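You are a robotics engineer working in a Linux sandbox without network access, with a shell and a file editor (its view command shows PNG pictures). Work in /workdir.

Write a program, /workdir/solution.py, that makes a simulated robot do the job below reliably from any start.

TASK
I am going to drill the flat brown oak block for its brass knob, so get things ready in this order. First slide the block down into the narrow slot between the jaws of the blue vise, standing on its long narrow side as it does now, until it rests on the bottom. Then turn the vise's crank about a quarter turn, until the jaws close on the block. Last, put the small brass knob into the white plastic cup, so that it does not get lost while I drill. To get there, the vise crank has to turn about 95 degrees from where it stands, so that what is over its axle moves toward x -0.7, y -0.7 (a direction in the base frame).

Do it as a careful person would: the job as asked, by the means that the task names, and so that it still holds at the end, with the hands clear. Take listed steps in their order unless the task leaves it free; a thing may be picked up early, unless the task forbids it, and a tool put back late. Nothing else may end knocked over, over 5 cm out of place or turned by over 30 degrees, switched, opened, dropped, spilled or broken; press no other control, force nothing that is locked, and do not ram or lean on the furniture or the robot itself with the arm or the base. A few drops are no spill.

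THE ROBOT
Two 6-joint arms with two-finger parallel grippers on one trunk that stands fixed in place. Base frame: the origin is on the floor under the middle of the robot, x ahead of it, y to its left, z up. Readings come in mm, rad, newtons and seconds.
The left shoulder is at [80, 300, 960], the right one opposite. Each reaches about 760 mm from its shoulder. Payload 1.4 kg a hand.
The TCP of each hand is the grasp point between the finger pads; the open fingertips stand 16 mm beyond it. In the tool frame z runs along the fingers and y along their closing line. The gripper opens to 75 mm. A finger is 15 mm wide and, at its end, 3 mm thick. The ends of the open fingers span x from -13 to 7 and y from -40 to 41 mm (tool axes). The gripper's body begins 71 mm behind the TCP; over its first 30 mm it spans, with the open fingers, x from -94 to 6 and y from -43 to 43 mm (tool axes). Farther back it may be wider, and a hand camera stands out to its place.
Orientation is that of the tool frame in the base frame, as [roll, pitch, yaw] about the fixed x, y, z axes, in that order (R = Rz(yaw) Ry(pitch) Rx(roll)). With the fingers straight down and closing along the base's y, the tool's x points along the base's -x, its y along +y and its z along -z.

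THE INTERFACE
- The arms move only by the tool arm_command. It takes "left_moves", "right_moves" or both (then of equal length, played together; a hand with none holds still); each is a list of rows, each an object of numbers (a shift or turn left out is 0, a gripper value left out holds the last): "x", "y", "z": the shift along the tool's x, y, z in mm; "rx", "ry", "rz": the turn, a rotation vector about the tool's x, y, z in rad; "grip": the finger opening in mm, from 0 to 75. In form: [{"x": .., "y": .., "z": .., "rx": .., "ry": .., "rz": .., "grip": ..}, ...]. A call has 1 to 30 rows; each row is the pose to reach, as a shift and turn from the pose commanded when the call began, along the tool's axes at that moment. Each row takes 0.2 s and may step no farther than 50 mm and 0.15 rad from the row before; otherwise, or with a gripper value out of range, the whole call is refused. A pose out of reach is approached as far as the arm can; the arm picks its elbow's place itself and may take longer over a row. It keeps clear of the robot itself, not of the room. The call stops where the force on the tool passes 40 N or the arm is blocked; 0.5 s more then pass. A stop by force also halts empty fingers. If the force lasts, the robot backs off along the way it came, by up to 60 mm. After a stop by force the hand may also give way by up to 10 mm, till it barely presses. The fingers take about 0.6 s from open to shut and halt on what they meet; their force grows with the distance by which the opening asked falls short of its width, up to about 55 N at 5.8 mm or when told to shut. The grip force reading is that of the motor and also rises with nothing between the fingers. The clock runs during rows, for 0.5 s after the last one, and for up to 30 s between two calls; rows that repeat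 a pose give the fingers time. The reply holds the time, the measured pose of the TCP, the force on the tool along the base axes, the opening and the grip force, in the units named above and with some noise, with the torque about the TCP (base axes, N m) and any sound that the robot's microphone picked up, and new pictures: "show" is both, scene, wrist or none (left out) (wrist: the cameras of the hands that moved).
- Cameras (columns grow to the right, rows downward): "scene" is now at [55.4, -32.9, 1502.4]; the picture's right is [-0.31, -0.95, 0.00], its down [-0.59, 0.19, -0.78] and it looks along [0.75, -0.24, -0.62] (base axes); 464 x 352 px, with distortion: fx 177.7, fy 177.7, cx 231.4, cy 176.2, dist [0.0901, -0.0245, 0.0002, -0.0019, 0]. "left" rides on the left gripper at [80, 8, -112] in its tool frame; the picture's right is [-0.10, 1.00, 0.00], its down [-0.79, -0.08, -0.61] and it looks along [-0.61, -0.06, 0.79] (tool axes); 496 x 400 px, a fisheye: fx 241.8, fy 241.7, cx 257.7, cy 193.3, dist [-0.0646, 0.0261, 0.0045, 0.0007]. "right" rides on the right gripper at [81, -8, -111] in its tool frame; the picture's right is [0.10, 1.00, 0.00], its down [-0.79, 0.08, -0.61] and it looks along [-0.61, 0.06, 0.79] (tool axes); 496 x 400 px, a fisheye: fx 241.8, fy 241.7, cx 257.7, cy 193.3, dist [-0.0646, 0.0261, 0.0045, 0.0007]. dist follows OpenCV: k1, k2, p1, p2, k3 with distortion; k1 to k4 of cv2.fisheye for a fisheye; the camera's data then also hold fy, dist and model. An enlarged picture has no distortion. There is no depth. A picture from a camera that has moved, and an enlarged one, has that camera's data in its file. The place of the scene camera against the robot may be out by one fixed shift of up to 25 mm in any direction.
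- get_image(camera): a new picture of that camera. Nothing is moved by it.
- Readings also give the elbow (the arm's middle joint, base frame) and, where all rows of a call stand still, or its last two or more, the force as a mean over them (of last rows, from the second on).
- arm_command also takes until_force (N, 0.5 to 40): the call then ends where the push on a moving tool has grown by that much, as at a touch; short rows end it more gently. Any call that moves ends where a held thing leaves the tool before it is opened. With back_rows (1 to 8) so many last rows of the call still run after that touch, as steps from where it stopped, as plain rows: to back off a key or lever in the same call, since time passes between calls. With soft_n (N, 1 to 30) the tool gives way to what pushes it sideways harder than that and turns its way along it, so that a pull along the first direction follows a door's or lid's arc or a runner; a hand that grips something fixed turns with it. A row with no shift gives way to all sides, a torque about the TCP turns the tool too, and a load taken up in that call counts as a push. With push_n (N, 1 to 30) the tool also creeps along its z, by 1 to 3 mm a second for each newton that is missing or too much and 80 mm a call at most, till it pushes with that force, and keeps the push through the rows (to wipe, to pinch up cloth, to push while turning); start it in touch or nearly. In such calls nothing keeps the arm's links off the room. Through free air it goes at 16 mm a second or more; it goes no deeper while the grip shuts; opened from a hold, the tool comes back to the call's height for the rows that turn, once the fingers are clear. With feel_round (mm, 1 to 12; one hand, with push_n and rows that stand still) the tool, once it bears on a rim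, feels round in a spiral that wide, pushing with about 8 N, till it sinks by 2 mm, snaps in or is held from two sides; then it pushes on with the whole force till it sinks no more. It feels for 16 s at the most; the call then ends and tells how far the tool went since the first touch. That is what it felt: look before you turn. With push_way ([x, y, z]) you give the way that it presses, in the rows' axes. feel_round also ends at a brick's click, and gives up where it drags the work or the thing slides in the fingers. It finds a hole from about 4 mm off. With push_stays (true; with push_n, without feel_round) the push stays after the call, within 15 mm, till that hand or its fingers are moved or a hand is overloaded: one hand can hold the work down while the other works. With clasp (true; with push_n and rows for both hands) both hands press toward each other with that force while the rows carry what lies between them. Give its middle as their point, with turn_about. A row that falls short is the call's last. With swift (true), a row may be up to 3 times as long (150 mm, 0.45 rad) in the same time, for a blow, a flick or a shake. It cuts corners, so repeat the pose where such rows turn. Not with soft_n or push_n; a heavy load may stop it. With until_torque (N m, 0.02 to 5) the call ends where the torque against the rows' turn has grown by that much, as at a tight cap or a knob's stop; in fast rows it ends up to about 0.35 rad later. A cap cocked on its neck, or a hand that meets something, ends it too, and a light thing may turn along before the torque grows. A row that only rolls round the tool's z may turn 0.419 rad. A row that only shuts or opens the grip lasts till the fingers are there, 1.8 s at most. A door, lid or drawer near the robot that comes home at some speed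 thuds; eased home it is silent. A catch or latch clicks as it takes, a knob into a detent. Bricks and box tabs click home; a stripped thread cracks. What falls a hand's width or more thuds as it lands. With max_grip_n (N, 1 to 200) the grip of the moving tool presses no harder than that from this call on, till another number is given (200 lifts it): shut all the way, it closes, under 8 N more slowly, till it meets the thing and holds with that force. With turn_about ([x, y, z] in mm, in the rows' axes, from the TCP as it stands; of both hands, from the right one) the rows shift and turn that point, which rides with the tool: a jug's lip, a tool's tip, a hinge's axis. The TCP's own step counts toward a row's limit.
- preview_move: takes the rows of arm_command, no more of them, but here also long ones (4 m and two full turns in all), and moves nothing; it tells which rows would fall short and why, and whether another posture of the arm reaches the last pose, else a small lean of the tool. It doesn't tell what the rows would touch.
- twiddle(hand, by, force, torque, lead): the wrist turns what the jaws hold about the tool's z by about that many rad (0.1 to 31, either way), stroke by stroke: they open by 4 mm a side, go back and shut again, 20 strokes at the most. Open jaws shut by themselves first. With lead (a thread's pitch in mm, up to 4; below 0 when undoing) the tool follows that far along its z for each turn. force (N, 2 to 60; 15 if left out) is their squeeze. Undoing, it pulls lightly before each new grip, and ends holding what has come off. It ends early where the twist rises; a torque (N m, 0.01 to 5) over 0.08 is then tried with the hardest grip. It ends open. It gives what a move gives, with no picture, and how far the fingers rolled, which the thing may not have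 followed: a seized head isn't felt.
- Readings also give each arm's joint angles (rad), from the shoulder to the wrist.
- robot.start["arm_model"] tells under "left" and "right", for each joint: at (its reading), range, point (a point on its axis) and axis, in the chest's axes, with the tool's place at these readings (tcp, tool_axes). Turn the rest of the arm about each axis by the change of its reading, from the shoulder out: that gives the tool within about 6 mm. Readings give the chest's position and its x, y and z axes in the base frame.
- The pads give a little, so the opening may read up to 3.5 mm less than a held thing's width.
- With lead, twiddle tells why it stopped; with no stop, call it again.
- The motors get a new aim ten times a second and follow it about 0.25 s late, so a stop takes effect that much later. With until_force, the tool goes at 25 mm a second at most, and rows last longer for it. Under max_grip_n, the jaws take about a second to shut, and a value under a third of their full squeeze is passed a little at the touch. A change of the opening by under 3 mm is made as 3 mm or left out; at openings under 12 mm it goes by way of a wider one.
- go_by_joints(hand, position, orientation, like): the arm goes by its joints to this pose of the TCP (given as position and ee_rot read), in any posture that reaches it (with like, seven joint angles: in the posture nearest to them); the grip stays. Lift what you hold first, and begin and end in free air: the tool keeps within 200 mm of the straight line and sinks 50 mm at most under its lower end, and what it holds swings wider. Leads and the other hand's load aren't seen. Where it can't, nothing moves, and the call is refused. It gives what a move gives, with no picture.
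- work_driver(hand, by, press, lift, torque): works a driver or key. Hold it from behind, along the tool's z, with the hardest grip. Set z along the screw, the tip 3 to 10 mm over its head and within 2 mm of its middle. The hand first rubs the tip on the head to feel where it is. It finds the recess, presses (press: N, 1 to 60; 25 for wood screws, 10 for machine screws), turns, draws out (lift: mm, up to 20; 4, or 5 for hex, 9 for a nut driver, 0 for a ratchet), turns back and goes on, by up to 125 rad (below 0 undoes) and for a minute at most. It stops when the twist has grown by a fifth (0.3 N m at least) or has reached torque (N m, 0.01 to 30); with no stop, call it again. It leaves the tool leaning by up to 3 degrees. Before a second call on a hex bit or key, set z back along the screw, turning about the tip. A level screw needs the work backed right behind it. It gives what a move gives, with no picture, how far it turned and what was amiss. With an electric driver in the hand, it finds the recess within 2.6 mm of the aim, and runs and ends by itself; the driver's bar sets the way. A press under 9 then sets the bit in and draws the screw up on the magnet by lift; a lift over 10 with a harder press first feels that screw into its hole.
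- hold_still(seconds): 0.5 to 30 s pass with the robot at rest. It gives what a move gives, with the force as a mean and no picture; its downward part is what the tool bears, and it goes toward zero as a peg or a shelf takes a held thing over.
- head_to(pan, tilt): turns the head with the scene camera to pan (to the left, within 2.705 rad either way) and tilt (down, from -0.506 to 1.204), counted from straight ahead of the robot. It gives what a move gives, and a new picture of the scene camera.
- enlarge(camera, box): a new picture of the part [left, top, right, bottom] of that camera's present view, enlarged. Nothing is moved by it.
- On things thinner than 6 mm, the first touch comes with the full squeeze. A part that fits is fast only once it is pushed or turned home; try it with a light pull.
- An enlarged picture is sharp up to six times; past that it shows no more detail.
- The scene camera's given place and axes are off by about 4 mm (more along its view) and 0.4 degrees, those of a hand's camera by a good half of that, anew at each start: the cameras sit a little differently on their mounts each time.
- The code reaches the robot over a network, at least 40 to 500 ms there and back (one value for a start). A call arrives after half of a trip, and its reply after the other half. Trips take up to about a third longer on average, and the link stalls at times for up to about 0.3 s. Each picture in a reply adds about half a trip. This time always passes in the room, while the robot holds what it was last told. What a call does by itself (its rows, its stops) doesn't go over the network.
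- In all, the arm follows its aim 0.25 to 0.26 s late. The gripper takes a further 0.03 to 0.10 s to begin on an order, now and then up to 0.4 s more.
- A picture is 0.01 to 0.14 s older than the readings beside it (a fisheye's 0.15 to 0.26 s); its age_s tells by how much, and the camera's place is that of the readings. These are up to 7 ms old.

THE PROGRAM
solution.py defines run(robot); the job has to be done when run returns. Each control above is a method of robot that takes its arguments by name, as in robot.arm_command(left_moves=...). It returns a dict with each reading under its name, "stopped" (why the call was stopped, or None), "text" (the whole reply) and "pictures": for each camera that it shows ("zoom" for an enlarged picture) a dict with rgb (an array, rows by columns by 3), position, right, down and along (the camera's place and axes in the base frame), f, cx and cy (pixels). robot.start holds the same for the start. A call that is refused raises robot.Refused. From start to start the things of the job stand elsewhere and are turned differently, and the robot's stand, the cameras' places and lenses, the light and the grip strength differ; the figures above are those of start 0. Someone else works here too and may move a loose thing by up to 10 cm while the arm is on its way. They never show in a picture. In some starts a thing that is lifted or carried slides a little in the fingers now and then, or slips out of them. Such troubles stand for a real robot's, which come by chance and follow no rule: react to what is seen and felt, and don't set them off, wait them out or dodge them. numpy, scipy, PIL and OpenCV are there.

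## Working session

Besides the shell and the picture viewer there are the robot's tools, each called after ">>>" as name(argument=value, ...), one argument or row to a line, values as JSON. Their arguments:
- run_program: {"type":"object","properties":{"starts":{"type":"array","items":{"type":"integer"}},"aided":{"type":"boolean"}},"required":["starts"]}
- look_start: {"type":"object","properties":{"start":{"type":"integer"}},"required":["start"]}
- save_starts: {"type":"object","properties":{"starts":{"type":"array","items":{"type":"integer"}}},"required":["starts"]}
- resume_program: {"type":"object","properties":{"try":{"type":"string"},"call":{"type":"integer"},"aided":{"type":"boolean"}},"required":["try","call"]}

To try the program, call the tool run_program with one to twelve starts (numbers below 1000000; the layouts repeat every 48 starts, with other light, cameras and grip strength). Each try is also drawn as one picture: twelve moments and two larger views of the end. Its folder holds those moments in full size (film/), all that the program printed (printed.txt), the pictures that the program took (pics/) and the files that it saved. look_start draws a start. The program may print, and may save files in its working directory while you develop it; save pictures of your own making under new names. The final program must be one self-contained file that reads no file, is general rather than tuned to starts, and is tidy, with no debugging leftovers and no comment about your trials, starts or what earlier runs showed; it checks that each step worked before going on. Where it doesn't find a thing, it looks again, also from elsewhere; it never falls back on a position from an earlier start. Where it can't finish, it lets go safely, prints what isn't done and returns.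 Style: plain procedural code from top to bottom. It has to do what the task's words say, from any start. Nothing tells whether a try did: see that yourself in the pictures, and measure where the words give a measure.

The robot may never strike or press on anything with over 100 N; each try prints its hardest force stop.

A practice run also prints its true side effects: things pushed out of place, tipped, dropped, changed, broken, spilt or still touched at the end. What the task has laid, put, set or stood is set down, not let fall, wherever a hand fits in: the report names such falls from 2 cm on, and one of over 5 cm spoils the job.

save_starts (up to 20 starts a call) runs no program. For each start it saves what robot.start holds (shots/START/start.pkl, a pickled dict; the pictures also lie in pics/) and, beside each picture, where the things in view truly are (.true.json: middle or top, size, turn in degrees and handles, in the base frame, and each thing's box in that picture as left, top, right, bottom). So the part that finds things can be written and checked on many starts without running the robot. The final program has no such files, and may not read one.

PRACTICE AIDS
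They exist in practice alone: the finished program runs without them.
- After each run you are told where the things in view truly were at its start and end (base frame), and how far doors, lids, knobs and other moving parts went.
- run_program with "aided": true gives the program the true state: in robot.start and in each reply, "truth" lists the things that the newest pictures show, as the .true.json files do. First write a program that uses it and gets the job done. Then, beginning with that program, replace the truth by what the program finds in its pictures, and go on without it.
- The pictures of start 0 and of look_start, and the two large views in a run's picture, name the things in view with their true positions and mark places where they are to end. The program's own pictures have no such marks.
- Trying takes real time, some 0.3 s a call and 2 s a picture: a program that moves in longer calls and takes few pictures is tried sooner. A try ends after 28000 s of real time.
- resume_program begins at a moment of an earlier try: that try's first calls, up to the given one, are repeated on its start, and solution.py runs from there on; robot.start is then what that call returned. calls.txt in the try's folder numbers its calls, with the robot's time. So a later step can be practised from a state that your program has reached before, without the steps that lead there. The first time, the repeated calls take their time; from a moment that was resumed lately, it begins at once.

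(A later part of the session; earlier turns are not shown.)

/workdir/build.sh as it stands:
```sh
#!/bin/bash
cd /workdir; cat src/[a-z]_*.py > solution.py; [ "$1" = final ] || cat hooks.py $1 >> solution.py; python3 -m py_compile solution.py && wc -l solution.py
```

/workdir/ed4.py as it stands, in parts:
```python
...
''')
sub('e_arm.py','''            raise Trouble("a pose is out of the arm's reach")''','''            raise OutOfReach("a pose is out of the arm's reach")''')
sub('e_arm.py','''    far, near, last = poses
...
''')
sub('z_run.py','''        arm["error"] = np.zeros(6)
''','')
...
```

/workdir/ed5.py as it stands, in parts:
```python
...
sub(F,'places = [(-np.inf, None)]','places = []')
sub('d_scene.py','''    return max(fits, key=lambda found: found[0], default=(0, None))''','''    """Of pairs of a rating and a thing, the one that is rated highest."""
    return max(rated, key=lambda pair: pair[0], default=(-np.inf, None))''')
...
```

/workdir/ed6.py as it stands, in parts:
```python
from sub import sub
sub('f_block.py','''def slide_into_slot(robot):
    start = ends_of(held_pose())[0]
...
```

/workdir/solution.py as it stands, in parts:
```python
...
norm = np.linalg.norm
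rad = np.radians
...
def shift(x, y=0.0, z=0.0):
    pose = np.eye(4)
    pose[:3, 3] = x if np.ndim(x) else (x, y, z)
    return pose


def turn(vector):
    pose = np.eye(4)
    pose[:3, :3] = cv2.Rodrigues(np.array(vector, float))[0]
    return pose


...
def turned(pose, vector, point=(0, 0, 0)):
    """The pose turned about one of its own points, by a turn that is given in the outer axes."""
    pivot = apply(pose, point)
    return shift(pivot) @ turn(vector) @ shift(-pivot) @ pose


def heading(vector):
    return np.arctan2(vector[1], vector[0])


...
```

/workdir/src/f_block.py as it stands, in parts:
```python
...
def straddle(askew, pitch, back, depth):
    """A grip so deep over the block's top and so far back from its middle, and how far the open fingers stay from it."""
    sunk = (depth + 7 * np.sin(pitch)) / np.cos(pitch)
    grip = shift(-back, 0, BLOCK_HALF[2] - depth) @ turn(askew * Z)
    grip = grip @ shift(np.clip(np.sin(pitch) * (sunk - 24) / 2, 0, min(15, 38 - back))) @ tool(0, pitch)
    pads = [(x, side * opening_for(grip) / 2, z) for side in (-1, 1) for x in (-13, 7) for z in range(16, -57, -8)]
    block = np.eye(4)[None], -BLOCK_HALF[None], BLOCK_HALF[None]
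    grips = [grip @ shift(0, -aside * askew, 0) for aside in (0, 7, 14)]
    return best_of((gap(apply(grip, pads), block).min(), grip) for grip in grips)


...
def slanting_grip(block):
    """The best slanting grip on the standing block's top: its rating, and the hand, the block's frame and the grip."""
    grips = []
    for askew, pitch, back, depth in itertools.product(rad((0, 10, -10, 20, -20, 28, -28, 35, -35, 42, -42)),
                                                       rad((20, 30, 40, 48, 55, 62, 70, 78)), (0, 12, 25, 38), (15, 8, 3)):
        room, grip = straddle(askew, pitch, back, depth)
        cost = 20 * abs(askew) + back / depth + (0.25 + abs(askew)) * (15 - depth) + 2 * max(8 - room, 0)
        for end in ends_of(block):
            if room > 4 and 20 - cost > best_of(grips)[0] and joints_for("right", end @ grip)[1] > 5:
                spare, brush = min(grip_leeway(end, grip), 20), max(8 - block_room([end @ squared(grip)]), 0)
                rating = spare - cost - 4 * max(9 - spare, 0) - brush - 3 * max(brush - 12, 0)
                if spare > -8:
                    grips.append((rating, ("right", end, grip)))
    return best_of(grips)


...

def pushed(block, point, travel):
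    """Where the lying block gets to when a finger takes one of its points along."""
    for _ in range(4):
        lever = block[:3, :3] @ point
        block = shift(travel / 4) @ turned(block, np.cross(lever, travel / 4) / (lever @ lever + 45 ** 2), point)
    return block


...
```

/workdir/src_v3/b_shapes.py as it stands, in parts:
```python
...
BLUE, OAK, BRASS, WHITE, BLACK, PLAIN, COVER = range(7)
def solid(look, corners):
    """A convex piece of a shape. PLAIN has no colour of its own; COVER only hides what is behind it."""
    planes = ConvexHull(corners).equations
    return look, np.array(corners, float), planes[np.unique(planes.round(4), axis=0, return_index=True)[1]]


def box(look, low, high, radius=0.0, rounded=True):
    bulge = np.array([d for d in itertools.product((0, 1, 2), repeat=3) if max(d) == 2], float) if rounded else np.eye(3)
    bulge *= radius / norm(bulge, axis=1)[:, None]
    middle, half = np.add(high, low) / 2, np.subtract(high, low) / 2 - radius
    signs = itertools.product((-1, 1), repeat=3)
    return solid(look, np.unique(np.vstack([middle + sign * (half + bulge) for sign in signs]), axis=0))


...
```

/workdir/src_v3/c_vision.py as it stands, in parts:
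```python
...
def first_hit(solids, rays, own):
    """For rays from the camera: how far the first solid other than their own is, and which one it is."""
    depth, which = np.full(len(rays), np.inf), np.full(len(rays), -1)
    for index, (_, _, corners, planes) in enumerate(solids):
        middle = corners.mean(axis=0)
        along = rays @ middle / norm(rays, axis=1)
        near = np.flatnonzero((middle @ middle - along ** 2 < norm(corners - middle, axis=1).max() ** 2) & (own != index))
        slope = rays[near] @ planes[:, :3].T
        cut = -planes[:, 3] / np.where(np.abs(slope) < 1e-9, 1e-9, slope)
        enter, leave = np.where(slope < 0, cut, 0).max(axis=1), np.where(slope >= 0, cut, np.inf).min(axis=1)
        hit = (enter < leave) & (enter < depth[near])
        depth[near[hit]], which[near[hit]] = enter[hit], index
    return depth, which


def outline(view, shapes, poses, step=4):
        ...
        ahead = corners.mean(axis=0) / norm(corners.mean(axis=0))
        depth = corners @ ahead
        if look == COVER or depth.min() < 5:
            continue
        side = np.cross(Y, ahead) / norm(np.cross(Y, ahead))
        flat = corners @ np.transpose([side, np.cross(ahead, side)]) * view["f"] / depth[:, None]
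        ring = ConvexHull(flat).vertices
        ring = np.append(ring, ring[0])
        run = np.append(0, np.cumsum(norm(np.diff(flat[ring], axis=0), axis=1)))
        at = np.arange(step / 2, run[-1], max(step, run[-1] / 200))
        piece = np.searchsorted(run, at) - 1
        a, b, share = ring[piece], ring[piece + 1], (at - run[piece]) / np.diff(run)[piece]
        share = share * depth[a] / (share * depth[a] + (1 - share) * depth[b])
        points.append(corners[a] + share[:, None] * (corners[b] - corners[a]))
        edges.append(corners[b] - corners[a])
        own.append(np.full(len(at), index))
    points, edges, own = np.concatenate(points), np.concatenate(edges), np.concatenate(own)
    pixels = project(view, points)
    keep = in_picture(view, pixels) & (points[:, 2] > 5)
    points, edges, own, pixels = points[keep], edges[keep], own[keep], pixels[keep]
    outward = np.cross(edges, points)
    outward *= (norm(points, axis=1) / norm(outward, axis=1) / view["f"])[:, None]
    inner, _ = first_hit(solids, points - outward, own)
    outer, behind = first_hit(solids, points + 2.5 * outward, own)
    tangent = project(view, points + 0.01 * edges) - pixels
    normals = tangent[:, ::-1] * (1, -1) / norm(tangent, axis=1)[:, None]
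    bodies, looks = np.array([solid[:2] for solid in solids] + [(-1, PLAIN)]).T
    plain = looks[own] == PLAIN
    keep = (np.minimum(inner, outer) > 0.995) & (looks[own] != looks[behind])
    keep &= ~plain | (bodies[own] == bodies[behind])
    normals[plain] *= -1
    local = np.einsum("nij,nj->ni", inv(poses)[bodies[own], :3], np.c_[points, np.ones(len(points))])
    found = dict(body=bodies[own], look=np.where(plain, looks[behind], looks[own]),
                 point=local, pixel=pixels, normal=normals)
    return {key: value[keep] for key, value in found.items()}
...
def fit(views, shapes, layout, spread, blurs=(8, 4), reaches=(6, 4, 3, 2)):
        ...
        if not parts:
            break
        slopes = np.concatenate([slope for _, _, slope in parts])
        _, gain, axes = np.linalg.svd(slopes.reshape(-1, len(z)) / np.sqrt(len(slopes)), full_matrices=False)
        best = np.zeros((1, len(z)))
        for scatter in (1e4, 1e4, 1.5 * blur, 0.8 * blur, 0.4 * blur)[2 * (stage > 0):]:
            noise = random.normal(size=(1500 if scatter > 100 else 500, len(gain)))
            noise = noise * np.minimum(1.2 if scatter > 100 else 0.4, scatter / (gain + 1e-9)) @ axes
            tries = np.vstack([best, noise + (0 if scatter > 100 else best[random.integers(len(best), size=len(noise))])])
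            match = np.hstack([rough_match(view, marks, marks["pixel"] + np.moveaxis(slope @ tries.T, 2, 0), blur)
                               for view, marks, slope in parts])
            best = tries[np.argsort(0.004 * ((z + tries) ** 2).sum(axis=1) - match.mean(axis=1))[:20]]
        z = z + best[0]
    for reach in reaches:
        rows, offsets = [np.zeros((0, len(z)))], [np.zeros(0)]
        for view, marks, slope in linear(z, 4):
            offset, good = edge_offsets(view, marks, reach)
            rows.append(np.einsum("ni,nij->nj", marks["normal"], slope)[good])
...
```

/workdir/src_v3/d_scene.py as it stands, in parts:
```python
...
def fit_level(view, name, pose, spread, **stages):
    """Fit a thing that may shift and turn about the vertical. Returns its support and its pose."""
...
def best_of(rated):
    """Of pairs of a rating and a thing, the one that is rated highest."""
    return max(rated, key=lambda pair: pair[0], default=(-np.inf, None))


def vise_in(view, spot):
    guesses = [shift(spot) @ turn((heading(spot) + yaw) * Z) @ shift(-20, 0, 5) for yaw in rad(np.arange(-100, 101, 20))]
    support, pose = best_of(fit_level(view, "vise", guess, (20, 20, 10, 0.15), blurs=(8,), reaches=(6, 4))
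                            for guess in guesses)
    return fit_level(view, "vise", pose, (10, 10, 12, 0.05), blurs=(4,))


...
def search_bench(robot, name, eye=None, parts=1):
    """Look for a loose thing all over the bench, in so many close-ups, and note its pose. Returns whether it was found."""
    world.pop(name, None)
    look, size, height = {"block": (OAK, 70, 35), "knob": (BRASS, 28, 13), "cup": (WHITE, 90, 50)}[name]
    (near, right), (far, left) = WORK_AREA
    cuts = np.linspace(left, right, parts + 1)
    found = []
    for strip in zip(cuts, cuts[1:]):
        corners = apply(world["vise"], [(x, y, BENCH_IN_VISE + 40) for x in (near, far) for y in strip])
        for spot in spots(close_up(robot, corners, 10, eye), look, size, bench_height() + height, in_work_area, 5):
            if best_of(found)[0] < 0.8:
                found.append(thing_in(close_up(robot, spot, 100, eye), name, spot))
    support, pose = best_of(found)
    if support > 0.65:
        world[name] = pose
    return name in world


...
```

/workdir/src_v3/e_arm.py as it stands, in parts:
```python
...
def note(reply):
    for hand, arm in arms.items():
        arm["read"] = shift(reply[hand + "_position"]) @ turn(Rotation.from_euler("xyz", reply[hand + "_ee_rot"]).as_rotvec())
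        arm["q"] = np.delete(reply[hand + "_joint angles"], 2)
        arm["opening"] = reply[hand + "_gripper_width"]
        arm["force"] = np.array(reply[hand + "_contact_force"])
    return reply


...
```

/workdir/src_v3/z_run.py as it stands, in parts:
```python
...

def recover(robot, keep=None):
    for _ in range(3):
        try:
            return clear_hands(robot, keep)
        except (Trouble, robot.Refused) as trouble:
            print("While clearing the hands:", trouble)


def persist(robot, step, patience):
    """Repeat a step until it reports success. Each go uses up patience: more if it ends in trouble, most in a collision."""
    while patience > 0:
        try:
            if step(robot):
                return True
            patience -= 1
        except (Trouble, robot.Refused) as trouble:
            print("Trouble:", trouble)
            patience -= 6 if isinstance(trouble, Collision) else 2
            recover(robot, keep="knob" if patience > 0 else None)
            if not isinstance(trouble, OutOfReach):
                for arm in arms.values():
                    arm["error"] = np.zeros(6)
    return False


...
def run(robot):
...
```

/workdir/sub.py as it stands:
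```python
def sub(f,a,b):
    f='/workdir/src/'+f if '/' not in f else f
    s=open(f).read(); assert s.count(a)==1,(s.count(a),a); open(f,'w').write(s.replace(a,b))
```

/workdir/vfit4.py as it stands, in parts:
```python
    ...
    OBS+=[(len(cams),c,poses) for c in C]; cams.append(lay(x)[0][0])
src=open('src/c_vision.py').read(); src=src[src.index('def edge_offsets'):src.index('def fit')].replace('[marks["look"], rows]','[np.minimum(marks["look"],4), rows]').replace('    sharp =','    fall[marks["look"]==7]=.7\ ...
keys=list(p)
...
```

```bash
cd /workdir; cat > ed7.py <<'EOF'
from sub import sub
sub('b_shapes.py','''    bulge = np.array([d for d in itertools.product((0, 1, 2), repeat=3) if max(d) == 2], float) if rounded else np.eye(3)
    bulge *= radius / norm(bulge, axis=1)[:, None]
''','''    """A box whose edges are rounded, or else chamfered, with this radius."""
    bulge = np.array([d for d in itertools.product((0, 1, 2), repeat=3) if max(d) == 2]) if rounded else np.eye(3)
    bulge = radius * bulge / norm(bulge, axis=1)[:, None]
''')
sub('c_vision.py','''        near = np.flatnonzero((middle @ middle - along ** 2 < norm(corners - middle, axis=1).max() ** 2) & (own != index))
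''','''        radius = norm(corners - middle, axis=1).max()
        near = np.flatnonzero((middle @ middle - along ** 2 < radius ** 2) & (own != index))
''')
sub('c_vision.py','''            tries = np.vstack([best, noise + (0 if scatter > 100 else best[random.integers(len(best), size=len(noise))])])
''','''            around = 0 if scatter > 100 else best[random.integers(len(best), size=len(noise))]
            tries = np.vstack([best, around + noise])
''')
sub('c_vision.py','''        run = np.append(0, np.cumsum(norm(np.diff(flat[ring], axis=0), axis=1)))
        at = np.arange(step / 2, run[-1], max(step, run[-1] / 200))
        piece = np.searchsorted(run, at) - 1
        a, b, share = ring[piece], ring[piece + 1], (at - run[piece]) / np.diff(run)[piece]
''','''        length = np.append(0, np.cumsum(norm(np.diff(flat[ring], axis=0), axis=1)))
        at = np.arange(step / 2, length[-1], max(step, length[-1] / 200))
        piece = np.searchsorted(length, at) - 1
        a, b, share = ring[piece], ring[piece + 1], (at - length[piece]) / np.diff(length)[piece]
''')
sub('c_vision.py','np.array([solid[:2] for solid in solids] + [(-1, PLAIN)]).T','np.array([entry[:2] for entry in solids] + [(-1, PLAIN)]).T')
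sub('d_scene.py','''    guesses = [shift(spot) @ turn((heading(spot) + yaw) * Z) @ shift(-20, 0, 5) for yaw in rad(np.arange(-100, 101, 20))]
    support, pose = best_of(fit_level(view, "vise", guess, (20, 20, 10, 0.15), blurs=(8,), reaches=(6, 4))
                            for guess in guesses)
''','''    yaws = heading(spot) + rad(np.arange(-100, 101, 20))
    guesses = [shift(spot) @ turn(yaw * Z) @ shift(-20, 0, 5) for yaw in yaws]
    _, pose = best_of(fit_level(view, "vise", guess, (20, 20, 10, 0.15), blurs=(8,), reaches=(6, 4))
                      for guess in guesses)
''')
sub('d_scene.py','"""Look for a loose thing all over the bench, in so many close-ups, and note its pose. Returns whether it was found."""','"""Look for a loose thing all over the bench, in so many close-ups. Notes its pose and tells if it was found."""')
sub('e_arm.py','''        arm["read"] = shift(reply[hand + "_position"]) @ turn(Rotation.from_euler("xyz", reply[hand + "_ee_rot"]).as_rotvec())
''','''        rotation = Rotation.from_euler("xyz", reply[hand + "_ee_rot"])
        arm["read"] = shift(reply[hand + "_position"]) @ turn(rotation.as_rotvec())
''')
sub('f_block.py','"""A grip so deep over the block\'s top and so far back from its middle, and how far the open fingers stay from it."""','"""A grip so deep over the block\'s top and so far back from its middle, rated by the open fingers\' room."""')
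sub('f_block.py','''    """The best slanting grip on the standing block's top: its rating, and the hand, the block's frame and the grip."""
    grips = []
    for askew, pitch, back, depth in itertools.product(rad((0, 10, -10, 20, -20, 28, -28, 35, -35, 42, -42)),
                                                       rad((20, 30, 40, 48, 55, 62, 70, 78)), (0, 12, 25, 38), (15, 8, 3)):
''','''    """The best slanting grip on the standing block's top: its rating, and the hand, the block's frame and the grip."""
    askews, pitches = rad((0, 10, -10, 20, -20, 28, -28, 35, -35, 42, -42)), rad((20, 30, 40, 48, 55, 62, 70, 78))
    grips = []
    for askew, pitch, back, depth in itertools.product(askews, pitches, (0, 12, 25, 38), (15, 8, 3)):
''')
sub('f_block.py','def pushed(block, point, travel):','def pushed(block, point, stroke):')
sub('f_block.py','block = shift(travel / 4) @ turned(block, np.cross(lever, travel / 4)','block = shift(stroke / 4) @ turned(block, np.cross(lever, stroke / 4)')
sub('z_run.py','"""Repeat a step until it reports success. Each go uses up patience: more if it ends in trouble, most in a collision."""','"""Repeat a step until it reports success. Each go uses up patience: more for trouble, most for a collision."""')
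sub('z_run.py','''            recover(robot, keep="knob" if patience > 0 else None)
''','''            if "vise" in world:
                recover(robot, keep="knob" if patience > 0 else None)
''')
sub('z_run.py','def recover(robot, keep=None):','def recover(robot, keep):')
EOF
python3 ed7.py; ./build.sh final; awk 'length>120{print FILENAME": "FNR": "length}' src/*.py; grep -n -B3 "^# -----" solution.py | grep -vE "^--" | awk '{print}' | head -70; cat e31.py | head -20
```

```text
1550 solution.py
29-    """A plan has to be made anew, now that the hand's error is known."""
30-
31-
32:# ---------------------------------------------------------------- geometry
76-    return turn(yaw * Z) @ turn((np.pi - pitch) * Y)
77-
78-
79:# ---------------------------------------------------------------- shapes
136-CUP = [rod(WHITE, [(-50, 36), (50, 42.2)])]
137-
138-
139:# ---------------------------------------------------------------- vision
345-    return z * spread, support
346-
347-
348:# ---------------------------------------------------------------- finding things
501-    if not search_bench(robot, name) and last is not None:
502-        world[name] = last
503-
504:# ---------------------------------------------------------------- the arms
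658-    raise Trouble("the fingers do not open")
659-
660-
661:# ---------------------------------------------------------------- keeping clear
778-        go_by_joints(robot, hand, read_joints(hand, park_pose(hand))[0])
779-
780-
781:# ---------------------------------------------------------------- looking with a hand's camera
886-        raise Trouble(f"the {name} is not to be seen")
887-
888-
889:# ---------------------------------------------------------------- holding things
945-    forget_held(holder())
946-
947-
948:# ---------------------------------------------------------------- the block
1261-    return block_is_in_slot(robot)
1262-
1263-
1264:# ---------------------------------------------------------------- the crank
1374-    return wrap(goal - look_at_crank(robot)) < CRANK_SLACK
1375-
1376-
1377:# ---------------------------------------------------------------- the knob
1476-    return knob_is_in_cup(robot)
1477-
1478-
1479:# ---------------------------------------------------------------- the job
def raise_and_park_both(robot):
    for h in arms: go_by_joints(robot,h,read_joints(h,park_pose(h))[0])
```

```bash
cd /workdir; sed -i '1i\\' src/e_arm.py; ./build.sh final; sed -n 500,507p solution.py; grep -n "open(\|truth\|pickle\|imwrite\|import " solution.py; grep -n "#" solution.py | grep -v -- "-----"; md5sum solution.py
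```

```text
1551 solution.py
    last = world.get(name)
    if not search_bench(robot, name) and last is not None:
        world[name] = last


# ---------------------------------------------------------------- the arms

SIDE = {"left": 1, "right": -1}
5:import itertools
7:import cv2
8:import numpy as np
9:from scipy.ndimage import gaussian_filter1d
10:from scipy.optimize import least_squares
11:from scipy.spatial import ConvexHull
12:from scipy.spatial.transform import Rotation
118:# The vise's frame: origin in the middle of the slot's floor, x along the spindle away from the crank, z up.
352:# The ways a thing can rest: its turn, the height of its middle, and how many headings 30 degrees apart differ.
516:# For each arm: error is how far the hand truly lies from its reading (a shift, and a turn about the wrist);
517:# lag is how far each joint rests from its command apart from friction; way is the side friction holds it on.
518:# command is the pose last commanded; adrift is set where the robot has cut a command short.
952:# Places across the slot and slants in it, from flush with the fixed jaw to the one that takes the least reach.
f320a4ae9892227591acab8c60a5f9b4  solution.py
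```

>>> run_program(
  starts=[36,37,38,39,40,41,42,43,44,45,46,47],
)

```text
start 36: the program ran to its end; ended at 177 s after 149 calls; force stops 0; side effects: none; picture: runs/060_start36/film.png
truly, at the start (base frame, mm): oak block middle [571.0, -188.0, 917.0], turned 107.0 degrees; vise jaws top [731.0, 4.0, 958.0], turned -135.0 degrees; vise crank middle [625.0, 111.0, 960.0], turned to 0.0 degrees (shut 0.0, open 360.0); cabinet knob middle [534.0, -309.0, 893.0], turned 109.0 degrees; oil measuring cup middle [684.0, -322.0, 930.0], turned -6.0 degrees; drive sprocket middle [404.0, -486.0, 886.0], turned 45.0 degrees; drive sprocket middle [305.0, -585.0, 886.0], turned 45.0 degrees; rag cabinet top drawer middle [631.0, -349.0, 713.0], slid to -0.0 (shut 0.0, open 392.0); valve cover middle [454.0, -677.0, 902.0], turned 45.0 degrees; vise jaw middle [700.0, 36.0, 968.0], slid to 0.0 (shut 0.0, open 42.0)
truly, at the end (base frame, mm): oak block middle [735.0, 3.0, 995.0], turned -135.0 degrees; vise crank middle [605.0, 89.0, 927.0], turned to 96.5 degrees (shut 0.0, open 360.0); cabinet knob middle [698.0, -322.0, 897.0], turned -175.0 degrees; oil measuring cup middle [690.0, -322.0, 930.0], turned -5.0 degrees; drive sprocket middle [305.0, -585.0, 886.0], turned 45.0 degrees; drive sprocket middle [404.0, -486.0, 886.0], turned 45.0 degrees; valve cover middle [454.0, -677.0, 902.0], turned 45.0 degrees; washer heat dial middle [-1.0, -748.0, 800.0], turned to -0.0 degrees (shut 0.0, open 80.0)
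truly, parts that move: vise crank turns from 0 (shut) to 360 (open) degrees: 0 at the start, 0 to 96.5 on the way, 96.5 at the end; rag cabinet top drawer slides from 0 (shut) to 392 (open) mm: -0 at the start, -0 to -0 on the way, -0 at the end; vise jaw slides from 0 (shut) to 42 (open) mm: 0 at the start, 0 to 1.2 on the way, 1.2 at the end; washer heat dial turns from 0 (shut) to 80 (open) degrees: -0 at the start, -0 to -0 on the way, -0 at the end; spray bottle trigger turns from 0 (shut) to 20 (open) degrees: -0 at the start, -0 to -0 on the way, -0 at the end; rag cabinet second drawer slides from 0 (shut) to 392 (open) mm: 0 at the start, 0 to 0 on the way, 0 at the end; hand cleaner pump slides from 0 (shut) to 15 (open) mm: -0 at the start, -0 to -0 on the way, -0 at the end
Done.

start 37: the program ran to its end; ended at 197 s after 153 calls; force stops 0; side effects: none; picture: runs/060_start37/film.png
truly, at the start (base frame, mm): oak block middle [573.0, -176.0, 917.0], turned 39.0 degrees; vise jaws top [696.0, -31.0, 958.0], turned -135.0 degrees; vise crank middle [589.0, 75.0, 960.0], turned to 0.0 degrees (shut 0.0, open 360.0); oil measuring cup middle [528.0, -306.0, 930.0], turned 30.0 degrees; drive sprocket middle [414.0, -477.0, 886.0], turned 45.0 degrees; drive sprocket middle [315.0, -576.0, 886.0], turned 45.0 degrees; rag cabinet top drawer middle [596.0, -384.0, 713.0], slid to -0.0 (shut 0.0, open 392.0); valve cover middle [464.0, -668.0, 902.0], turned 45.0 degrees; vise jaw middle [664.0, 0.0, 968.0], slid to 0.0 (shut 0.0, open 42.0)
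truly, at the end (base frame, mm): oak block middle [700.0, -32.0, 995.0], turned 45.0 degrees; vise crank middle [569.0, 54.0, 926.0], turned to 97.3 degrees (shut 0.0, open 360.0); cabinet knob middle [502.0, -302.0, 898.0], turned -91.0 degrees; oil measuring cup middle [517.0, -308.0, 930.0], turned 31.0 degrees; drive sprocket middle [315.0, -576.0, 886.0], turned 45.0 degrees; drive sprocket middle [414.0, -477.0, 886.0], turned 45.0 degrees; valve cover middle [464.0, -668.0, 902.0], turned 45.0 degrees; washer heat dial middle [-37.0, -784.0, 800.0], turned to 0.0 degrees (shut 0.0, open 80.0)
truly, parts that move: vise crank turns from 0 (shut) to 360 (open) degrees: 0 at the start, -0.1 to 97.3 on the way, 97.3 at the end; rag cabinet top drawer slides from 0 (shut) to 392 (open) mm: -0 at the start, -0 to -0 on the way, -0 at the end; vise jaw slides from 0 (shut) to 42 (open) mm: 0 at the start, 0 to 1.2 on the way, 1.2 at the end; washer heat dial turns from 0 (shut) to 80 (open) degrees: 0 at the start, 0 to 0 on the way, 0 at the end; spray bottle trigger turns from 0 (shut) to 20 (open) degrees: -0 at the start, -0 to -0 on the way, -0 at the end; rag cabinet second drawer slides from 0 (shut) to 392 (open) mm: 0 at the start, 0 to 0 on the way, 0 at the end
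Done.

start 38: the program ran to its end; ended at 226 s after 175 calls; force stops 0; side effects: none; picture: runs/060_start38/film.png
truly, at the start (base frame, mm): oak block middle [638.0, -98.0, 917.0], turned 45.0 degrees; vise jaws top [731.0, 4.0, 958.0], turned -135.0 degrees; vise crank middle [625.0, 111.0, 960.0], turned to 0.0 degrees (shut 0.0, open 360.0); cabinet knob middle [578.0, -288.0, 893.0], turned -26.0 degrees; oil measuring cup middle [759.0, -216.0, 930.0], turned -170.0 degrees; drive sprocket middle [404.0, -486.0, 886.0], turned 45.0 degrees; drive sprocket middle [503.0, -387.0, 886.0], turned 45.0 degrees; rag cabinet top drawer middle [631.0, -349.0, 713.0], slid to -0.0 (shut 0.0, open 392.0); valve cover middle [553.0, -578.0, 902.0], turned 45.0 degrees; vise jaw middle [700.0, 36.0, 968.0], slid to 0.0 (shut 0.0, open 42.0)
truly, at the end (base frame, mm): oak block middle [736.0, 3.0, 995.0], turned 44.0 degrees; vise crank middle [605.0, 89.0, 927.0], turned to 96.0 degrees (shut 0.0, open 360.0); cabinet knob middle [763.0, -217.0, 897.0], turned -36.0 degrees; oil measuring cup middle [759.0, -216.0, 930.0], turned -170.0 degrees; drive sprocket middle [404.0, -486.0, 886.0], turned 45.0 degrees; drive sprocket middle [503.0, -387.0, 886.0], turned 45.0 degrees; valve cover middle [553.0, -578.0, 902.0], turned 45.0 degrees; washer heat dial middle [-1.0, -748.0, 800.0], turned to -0.0 degrees (shut 0.0, open 80.0)
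truly, parts that move: vise crank turns from 0 (shut) to 360 (open) degrees: 0 at the start, 0 to 96 on the way, 96 at the end; rag cabinet top drawer slides from 0 (shut) to 392 (open) mm: -0 at the start, -0 to -0 on the way, -0 at the end; vise jaw slides from 0 (shut) to 42 (open) mm: 0 at the start, 0 to 1.2 on the way, 1.2 at the end; washer heat dial turns from 0 (shut) to 80 (open) degrees: -0 at the start, -0 to -0 on the way, -0 at the end; spray bottle trigger turns from 0 (shut) to 20 (open) degrees: -0 at the start, -0 to -0 on the way, -0 at the end; rag cabinet second drawer slides from 0 (shut) to 392 (open) mm: 0 at the start, 0 to 0 on the way, 0 at the end; hand cleaner pump slides from 0 (shut) to 15 (open) mm: -0 at the start, -0 to -0 on the way, -0 at the end
Trouble: the knob has slipped out of the fingers
Done.

start 39: the program ran to its end; ended at 370 s after 534 calls; force stops 0; side effects: oak block on the floor; picture: runs/060_start39/film.png
truly, at the start (base frame, mm): oak block middle [584.0, -249.0, 917.0], turned 87.0 degrees; vise jaws top [731.0, -66.0, 958.0], turned -135.0 degrees; vise crank middle [625.0, 40.0, 960.0], turned to 0.0 degrees (shut 0.0, open 360.0); cabinet knob middle [425.0, -487.0, 893.0], turned 9.0 degrees; oil measuring cup middle [523.0, -537.0, 930.0], turned -28.0 degrees; drive sprocket middle [380.0, -582.0, 886.0], turned 45.0 degrees; rag cabinet top drawer middle [631.0, -419.0, 713.0], slid to -0.0 (shut 0.0, open 392.0); drive sprocket middle [281.0, -681.0, 886.0], turned 45.0 degrees; vise jaw middle [700.0, -35.0, 968.0], slid to 0.0 (shut 0.0, open 42.0)
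truly, at the end (base frame, mm): oak block middle [525.0, -100.0, 15.0], turned -74.0 degrees; vise jaws top [731.0, -66.0, 958.0], turned -135.0 degrees; vise crank middle [625.0, 40.0, 960.0], turned to 0.0 degrees (shut 0.0, open 360.0); cabinet knob middle [425.0, -487.0, 893.0], turned 9.0 degrees; oil measuring cup middle [523.0, -537.0, 930.0], turned -28.0 degrees; drive sprocket middle [380.0, -582.0, 886.0], turned 45.0 degrees; drive sprocket middle [281.0, -681.0, 886.0], turned 45.0 degrees; valve cover middle [429.0, -773.0, 902.0], turned 45.0 degrees
truly, parts that move: vise crank turns from 0 (shut) to 360 (open) degrees: 0 at the start, 0 to 0 on the way, 0 at the end; rag cabinet top drawer slides from 0 (shut) to 392 (open) mm: -0 at the start, -0 to -0 on the way, -0 at the end; vise jaw slides from 0 (shut) to 42 (open) mm: 0 at the start, 0 to 0 on the way, 0 at the end; spray bottle trigger turns from 0 (shut) to 20 (open) degrees: -0 at the start, -0 to -0 on the way, -0 at the end
Trouble: the block has slipped out of the fingers
Trouble: the block is not to be seen
Trouble: the block is not to be seen
Trouble: the block is not where it was
Trouble: the block is not to be seen
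Trouble: the block is not to be seen
Trouble: the block stands on its end
Trouble: the block is not to be seen
Not done: the block is not in the vise, the crank is not turned, the knob is not in the cup.

start 40: the program ran to its end; ended at 186 s after 163 calls; force stops 0; side effects: none; picture: runs/060_start40/film.png
truly, at the start (base frame, mm): oak block middle [605.0, -130.0, 917.0], turned 45.0 degrees; vise jaws top [696.0, -31.0, 958.0], turned -135.0 degrees; vise crank middle [589.0, 75.0, 960.0], turned to 0.0 degrees (shut 0.0, open 360.0); cabinet knob middle [610.0, -315.0, 893.0], turned -136.0 degrees; oil measuring cup middle [677.0, -180.0, 930.0], turned -17.0 degrees; drive sprocket middle [471.0, -420.0, 886.0], turned 45.0 degrees; drive sprocket middle [372.0, -519.0, 886.0], turned 45.0 degrees; rag cabinet top drawer middle [596.0, -384.0, 713.0], slid to -0.0 (shut 0.0, open 392.0); valve cover middle [520.0, -611.0, 902.0], turned 45.0 degrees; vise jaw middle [664.0, 0.0, 968.0], slid to 0.0 (shut 0.0, open 42.0)
truly, at the end (base frame, mm): oak block middle [700.0, -32.0, 995.0], turned 46.0 degrees; vise crank middle [569.0, 54.0, 926.0], turned to 96.9 degrees (shut 0.0, open 360.0); cabinet knob middle [699.0, -171.0, 898.0], turned -41.0 degrees; oil measuring cup middle [685.0, -178.0, 930.0], turned -18.0 degrees; drive sprocket middle [372.0, -519.0, 886.0], turned 45.0 degrees; drive sprocket middle [471.0, -420.0, 886.0], turned 45.0 degrees; valve cover middle [520.0, -611.0, 902.0], turned 45.0 degrees
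truly, parts that move: vise crank turns from 0 (shut) to 360 (open) degrees: 0 at the start, 0 to 96.9 on the way, 96.9 at the end; rag cabinet top drawer slides from 0 (shut) to 392 (open) mm: -0 at the start, -0 to -0 on the way, -0 at the end; vise jaw slides from 0 (shut) to 42 (open) mm: 0 at the start, 0 to 1.2 on the way, 1.2 at the end; spray bottle trigger turns from 0 (shut) to 20 (open) degrees: -0 at the start, -0 to -0 on the way, -0 at the end; rag cabinet second drawer slides from 0 (shut) to 392 (open) mm: 0 at the start, 0 to 0 on the way, 0 at the end
Done.

start 41: the program ran to its end; ended at 191 s after 161 calls; force stops 0; side effects: none; picture: runs/060_start41/film.png
truly, at the start (base frame, mm): oak block middle [561.0, -199.0, 917.0], turned -78.0 degrees; vise jaws top [731.0, 4.0, 958.0], turned -135.0 degrees; vise crank middle [625.0, 111.0, 960.0], turned to 0.0 degrees (shut 0.0, open 360.0); cabinet knob middle [459.0, -333.0, 893.0], turned -142.0 degrees; oil measuring cup middle [523.0, -385.0, 930.0], turned 127.0 degrees; drive sprocket middle [385.0, -506.0, 886.0], turned 45.0 degrees; drive sprocket middle [286.0, -605.0, 886.0], turned 45.0 degrees; rag cabinet top drawer middle [631.0, -349.0, 713.0], slid to -0.0 (shut 0.0, open 392.0); vise jaw middle [700.0, 36.0, 968.0], slid to 0.0 (shut 0.0, open 42.0); valve cover middle [435.0, -697.0, 902.0], turned 45.0 degrees
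truly, at the end (base frame, mm): oak block middle [738.0, 2.0, 995.0], turned 45.0 degrees; vise crank middle [605.0, 89.0, 926.0], turned to 97.8 degrees (shut 0.0, open 360.0); cabinet knob middle [603.0, -446.0, 897.0], turned -88.0 degrees; oil measuring cup middle [590.0, -436.0, 930.0], turned 123.0 degrees; drive sprocket middle [286.0, -605.0, 886.0], turned 45.0 degrees; drive sprocket middle [385.0, -506.0, 886.0], turned 45.0 degrees; valve cover middle [435.0, -697.0, 902.0], turned 45.0 degrees; washer heat dial middle [-1.0, -748.0, 800.0], turned to -0.0 degrees (shut 0.0, open 80.0)
truly, parts that move: vise crank turns from 0 (shut) to 360 (open) degrees: 0 at the start, 0 to 97.8 on the way, 97.8 at the end; rag cabinet top drawer slides from 0 (shut) to 392 (open) mm: -0 at the start, -0 to -0 on the way, -0 at the end; vise jaw slides from 0 (shut) to 42 (open) mm: 0 at the start, 0 to 1.3 on the way, 1.3 at the end; washer heat dial turns from 0 (shut) to 80 (open) degrees: -0 at the start, -0 to -0 on the way, -0 at the end; spray bottle trigger turns from 0 (shut) to 20 (open) degrees: -0 at the start, -0 to -0 on the way, -0 at the end; rag cabinet second drawer slides from 0 (shut) to 392 (open) mm: 0 at the start, 0 to 0 on the way, 0 at the end
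Done.

start 42: the program ran to its end; ended at 464 s after 648 calls; force stops 0; side effects: none; picture: runs/060_start42/film.png
truly, at the start (base frame, mm): oak block middle [595.0, -141.0, 917.0], turned -150.0 degrees; vise jaws top [696.0, -31.0, 958.0], turned -135.0 degrees; vise crank middle [589.0, 75.0, 960.0], turned to 0.0 degrees (shut 0.0, open 360.0); cabinet knob middle [515.0, -351.0, 893.0], turned -52.0 degrees; oil measuring cup middle [710.0, -246.0, 930.0], turned 95.0 degrees; drive sprocket middle [449.0, -442.0, 886.0], turned 45.0 degrees; drive sprocket middle [350.0, -541.0, 886.0], turned 45.0 degrees; rag cabinet top drawer middle [596.0, -384.0, 713.0], slid to -0.0 (shut 0.0, open 392.0); valve cover middle [499.0, -633.0, 902.0], turned 45.0 degrees; vise jaw middle [664.0, 0.0, 968.0], slid to 0.0 (shut 0.0, open 42.0)
truly, at the end (base frame, mm): oak block middle [697.0, -34.0, 995.0], turned -134.0 degrees; vise jaws top [696.0, -31.0, 958.0], turned -135.0 degrees; vise crank middle [589.0, 75.0, 960.0], turned to 0.0 degrees (shut 0.0, open 360.0); cabinet knob middle [515.0, -351.0, 893.0], turned -52.0 degrees; oil measuring cup middle [710.0, -246.0, 930.0], turned 95.0 degrees; drive sprocket middle [350.0, -541.0, 886.0], turned 45.0 degrees; drive sprocket middle [449.0, -442.0, 886.0], turned 45.0 degrees; valve cover middle [499.0, -633.0, 902.0], turned 45.0 degrees
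truly, parts that move: vise crank turns from 0 (shut) to 360 (open) degrees: 0 at the start, 0 to 0 on the way, 0 at the end; rag cabinet top drawer slides from 0 (shut) to 392 (open) mm: -0 at the start, -0 to -0 on the way, -0 at the end; vise jaw slides from 0 (shut) to 42 (open) mm: 0 at the start, 0 to 0 on the way, -0 at the end; spray bottle trigger turns from 0 (shut) to 20 (open) degrees: -0 at the start, -0 to -0 on the way, -0 at the end
Trouble: the block is not to be seen
Trouble: the block is not to be seen
Trouble: the block is not where it was
Trouble: the block is not to be seen
Trouble: the block is not to be seen
Trouble: the block is not to be seen
Trouble: the block is not to be seen
Not done: the block is not in the vise, the crank is not turned, the knob is not in the cup.

start 43: the program ran to its end; ended at 189 s after 169 calls; force stops 0; side effects: none; picture: runs/060_start43/film.png
truly, at the start (base frame, mm): oak block middle [663.0, -94.0, 917.0], turned -46.0 degrees; vise jaws top [731.0, 4.0, 958.0], turned -135.0 degrees; vise crank middle [625.0, 111.0, 960.0], turned to 0.0 degrees (shut 0.0, open 360.0); cabinet knob middle [651.0, -172.0, 893.0], turned 145.0 degrees; oil measuring cup middle [643.0, -349.0, 930.0], turned -161.0 degrees; drive sprocket middle [401.0, -490.0, 886.0], turned 45.0 degrees; drive sprocket middle [500.0, -391.0, 886.0], turned 45.0 degrees; rag cabinet top drawer middle [631.0, -349.0, 713.0], slid to -0.0 (shut 0.0, open 392.0); valve cover middle [549.0, -582.0, 902.0], turned 45.0 degrees; vise jaw middle [700.0, 36.0, 968.0], slid to 0.0 (shut 0.0, open 42.0)
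truly, at the end (base frame, mm): oak block middle [734.0, 1.0, 995.0], turned 45.0 degrees; vise crank middle [605.0, 89.0, 926.0], turned to 97.1 degrees (shut 0.0, open 360.0); cabinet knob middle [625.0, -342.0, 897.0], turned 141.0 degrees; oil measuring cup middle [640.0, -348.0, 930.0], turned -161.0 degrees; drive sprocket middle [401.0, -490.0, 886.0], turned 45.0 degrees; drive sprocket middle [500.0, -391.0, 886.0], turned 45.0 degrees; valve cover middle [549.0, -582.0, 902.0], turned 45.0 degrees; washer heat dial middle [-1.0, -748.0, 800.0], turned to -0.0 degrees (shut 0.0, open 80.0)
truly, parts that move: vise crank turns from 0 (shut) to 360 (open) degrees: 0 at the start, 0 to 97.1 on the way, 97.1 at the end; rag cabinet top drawer slides from 0 (shut) to 392 (open) mm: -0 at the start, -0 to -0 on the way, -0 at the end; vise jaw slides from 0 (shut) to 42 (open) mm: 0 at the start, 0 to 1.2 on the way, 1.2 at the end; washer heat dial turns from 0 (shut) to 80 (open) degrees: -0 at the start, -0 to -0 on the way, -0 at the end; rag cabinet second drawer slides from 0 (shut) to 392 (open) mm: 0 at the start, 0 to 0 on the way, 0 at the end; spray bottle trigger turns from 0 (shut) to 20 (open) degrees: -0 at the start, -0 to -0 on the way, -0 at the end
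Done.

start 44: the program ran to its end; ended at 454 s after 282 calls; force stops 0; side effects: none; picture: runs/060_start44/film.png
truly, at the start (base frame, mm): oak block middle [495.0, -255.0, 917.0], turned 28.0 degrees; vise jaws top [696.0, -31.0, 958.0], turned -135.0 degrees; vise crank middle [589.0, 75.0, 960.0], turned to 0.0 degrees (shut 0.0, open 360.0); oil measuring cup middle [492.0, -448.0, 930.0], turned 139.0 degrees; drive sprocket middle [371.0, -520.0, 886.0], turned 45.0 degrees; rag cabinet top drawer middle [596.0, -384.0, 713.0], slid to -0.0 (shut 0.0, open 392.0); vise jaw middle [664.0, 0.0, 968.0], slid to 0.0 (shut 0.0, open 42.0); valve cover middle [420.0, -711.0, 902.0], turned 45.0 degrees
truly, at the end (base frame, mm): oak block middle [701.0, -34.0, 995.0], turned 45.0 degrees; vise crank middle [569.0, 54.0, 926.0], turned to 97.6 degrees (shut 0.0, open 360.0); cabinet knob middle [494.0, -451.0, 897.0], turned 125.0 degrees; oil measuring cup middle [487.0, -445.0, 930.0], turned 139.0 degrees; drive sprocket middle [272.0, -619.0, 886.0], turned 45.0 degrees; drive sprocket middle [371.0, -520.0, 886.0], turned 45.0 degrees; valve cover middle [420.0, -711.0, 902.0], turned 45.0 degrees; washer heat dial middle [-37.0, -784.0, 800.0], turned to -0.0 degrees (shut 0.0, open 80.0)
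truly, parts that move: vise crank turns from 0 (shut) to 360 (open) degrees: 0 at the start, -0.3 to 97.6 on the way, 97.6 at the end; rag cabinet top drawer slides from 0 (shut) to 392 (open) mm: -0 at the start, -0 to -0 on the way, -0 at the end; vise jaw slides from 0 (shut) to 42 (open) mm: 0 at the start, 0 to 1.3 on the way, 1.3 at the end; spray bottle trigger turns from 0 (shut) to 20 (open) degrees: -0 at the start, -0 to -0 on the way, -0 at the end; rag cabinet second drawer slides from 0 (shut) to 392 (open) mm: 0 at the start, 0 to 0 on the way, 0 at the end; washer heat dial turns from 0 (shut) to 80 (open) degrees: -0 at the start, -0 to -0 on the way, -0 at the end
Trouble: the block has slipped out of the fingers
Trouble: the knob has slipped out of the fingers
Done.

start 45: the program ran to its end; ended at 151 s after 135 calls; force stops 0; side effects: none; picture: runs/060_start45/film.png
truly, at the start (base frame, mm): oak block middle [661.0, -101.0, 917.0], turned 176.0 degrees; vise jaws top [731.0, 4.0, 958.0], turned -135.0 degrees; vise crank middle [625.0, 111.0, 960.0], turned to 0.0 degrees (shut 0.0, open 360.0); cabinet knob middle [585.0, -223.0, 893.0], turned -162.0 degrees; oil measuring cup middle [736.0, -200.0, 930.0], turned 60.0 degrees; drive sprocket middle [487.0, -404.0, 886.0], turned 45.0 degrees; drive sprocket middle [388.0, -503.0, 886.0], turned 45.0 degrees; rag cabinet top drawer middle [631.0, -349.0, 713.0], slid to -0.0 (shut 0.0, open 392.0); valve cover middle [537.0, -595.0, 902.0], turned 45.0 degrees; vise jaw middle [700.0, 36.0, 968.0], slid to 0.0 (shut 0.0, open 42.0)
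truly, at the end (base frame, mm): oak block middle [735.0, 5.0, 995.0], turned -134.0 degrees; vise crank middle [605.0, 89.0, 926.0], turned to 96.9 degrees (shut 0.0, open 360.0); cabinet knob middle [751.0, -195.0, 897.0], turned -149.0 degrees; oil measuring cup middle [743.0, -198.0, 930.0], turned 60.0 degrees; drive sprocket middle [388.0, -503.0, 886.0], turned 45.0 degrees; drive sprocket middle [487.0, -404.0, 886.0], turned 45.0 degrees; valve cover middle [537.0, -595.0, 902.0], turned 45.0 degrees; washer heat dial middle [-1.0, -748.0, 800.0], turned to -0.0 degrees (shut 0.0, open 80.0)
truly, parts that move: vise crank turns from 0 (shut) to 360 (open) degrees: 0 at the start, 0 to 96.9 on the way, 96.9 at the end; rag cabinet top drawer slides from 0 (shut) to 392 (open) mm: -0 at the start, -0 to -0 on the way, -0 at the end; vise jaw slides from 0 (shut) to 42 (open) mm: 0 at the start, 0 to 1.2 on the way, 1.2 at the end; washer heat dial turns from 0 (shut) to 80 (open) degrees: -0 at the start, -0 to -0 on the way, -0 at the end; rag cabinet second drawer slides from 0 (shut) to 392 (open) mm: 0 at the start, 0 to 0 on the way, 0 at the end
Done.

start 46: the program ran to its end; ended at 312 s after 212 calls; force stops 0; side effects: none; picture: runs/060_start46/film.png
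truly, at the start (base frame, mm): oak block middle [614.0, -127.0, 917.0], turned -114.0 degrees; vise jaws top [731.0, 4.0, 958.0], turned -135.0 degrees; vise crank middle [625.0, 111.0, 960.0], turned to 0.0 degrees (shut 0.0, open 360.0); cabinet knob middle [684.0, -185.0, 893.0], turned -49.0 degrees; oil measuring cup middle [701.0, -332.0, 930.0], turned -138.0 degrees; drive sprocket middle [412.0, -479.0, 886.0], turned 45.0 degrees; drive sprocket middle [511.0, -380.0, 886.0], turned 45.0 degrees; rag cabinet top drawer middle [631.0, -349.0, 713.0], slid to -0.0 (shut 0.0, open 392.0); valve cover middle [560.0, -571.0, 902.0], turned 45.0 degrees; vise jaw middle [700.0, 36.0, 968.0], slid to 0.0 (shut 0.0, open 42.0)
truly, at the end (base frame, mm): oak block middle [737.0, 6.0, 995.0], turned -134.0 degrees; vise crank middle [605.0, 89.0, 926.0], turned to 96.9 degrees (shut 0.0, open 360.0); cabinet knob middle [723.0, -341.0, 897.0], turned -143.0 degrees; oil measuring cup middle [708.0, -332.0, 930.0], turned -138.0 degrees; drive sprocket middle [412.0, -479.0, 886.0], turned 45.0 degrees; drive sprocket middle [511.0, -380.0, 886.0], turned 45.0 degrees; valve cover middle [560.0, -571.0, 902.0], turned 45.0 degrees; washer heat dial middle [-1.0, -748.0, 800.0], turned to -0.0 degrees (shut 0.0, open 80.0)
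truly, parts that move: vise crank turns from 0 (shut) to 360 (open) degrees: 0 at the start, 0 to 96.9 on the way, 96.9 at the end; rag cabinet top drawer slides from 0 (shut) to 392 (open) mm: -0 at the start, -0 to -0 on the way, -0 at the end; vise jaw slides from 0 (shut) to 42 (open) mm: 0 at the start, 0 to 1.2 on the way, 1.2 at the end; rag cabinet second drawer slides from 0 (shut) to 392 (open) mm: 0 at the start, 0 to 0 on the way, 0 at the end; spray bottle trigger turns from 0 (shut) to 20 (open) degrees: -0 at the start, -0 to -0 on the way, -0 at the end; washer heat dial turns from 0 (shut) to 80 (open) degrees: -0 at the start, -0 to -0 on the way, -0 at the end
Trouble: the block has slipped out of the fingers
Done.

start 47: the program ran to its end; ended at 454 s after 328 calls; force stops 0; side effects: none; picture: runs/060_start47/film.png
truly, at the start (base frame, mm): oak block middle [628.0, -39.0, 917.0], turned -89.0 degrees; vise jaws top [614.0, 220.0, 958.0], turned -90.0 degrees; vise crank middle [463.0, 220.0, 960.0], turned to 0.0 degrees (shut 0.0, open 360.0); cabinet knob middle [628.0, -341.0, 893.0], turned 175.0 degrees; oil measuring cup middle [782.0, -114.0, 930.0], turned 56.0 degrees; vise jaw middle [569.0, 220.0, 968.0], slid to 0.0 (shut 0.0, open 42.0); drive sprocket middle [730.0, -374.0, 886.0], turned 90.0 degrees; sponge middle [784.0, 271.0, 896.0]; drive sprocket middle [730.0, -514.0, 886.0], turned 90.0 degrees
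truly, at the end (base frame, mm): oak block middle [628.0, -62.0, 917.0], turned -142.0 degrees; vise crank middle [463.0, 220.0, 960.0], turned to 0.0 degrees (shut 0.0, open 360.0); cabinet knob middle [628.0, -341.0, 893.0], turned 175.0 degrees; oil measuring cup middle [782.0, -114.0, 930.0], turned 56.0 degrees
truly, parts that move: vise crank turns from 0 (shut) to 360 (open) degrees: 0 at the start, 0 to 0 on the way, 0 at the end; vise jaw slides from 0 (shut) to 42 (open) mm: 0 at the start, 0 to 0 on the way, 0 at the end; rag cabinet top drawer slides from 0 (shut) to 392 (open) mm: -0 at the start, -0 to -0 on the way, -0 at the end
Trouble: a pose is out of the arm's reach
Trouble: a pose is out of the arm's reach
Trouble: a pose is out of the arm's reach
Trouble: a pose is out of the arm's reach
Trouble: a pose is out of the arm's reach
Trouble: a pose is out of the arm's reach
Trouble: a pose is out of the arm's reach
Trouble: a pose is out of the arm's reach
Not done: the block is not in the vise, the crank is not turned, the knob is not in the cup.
```

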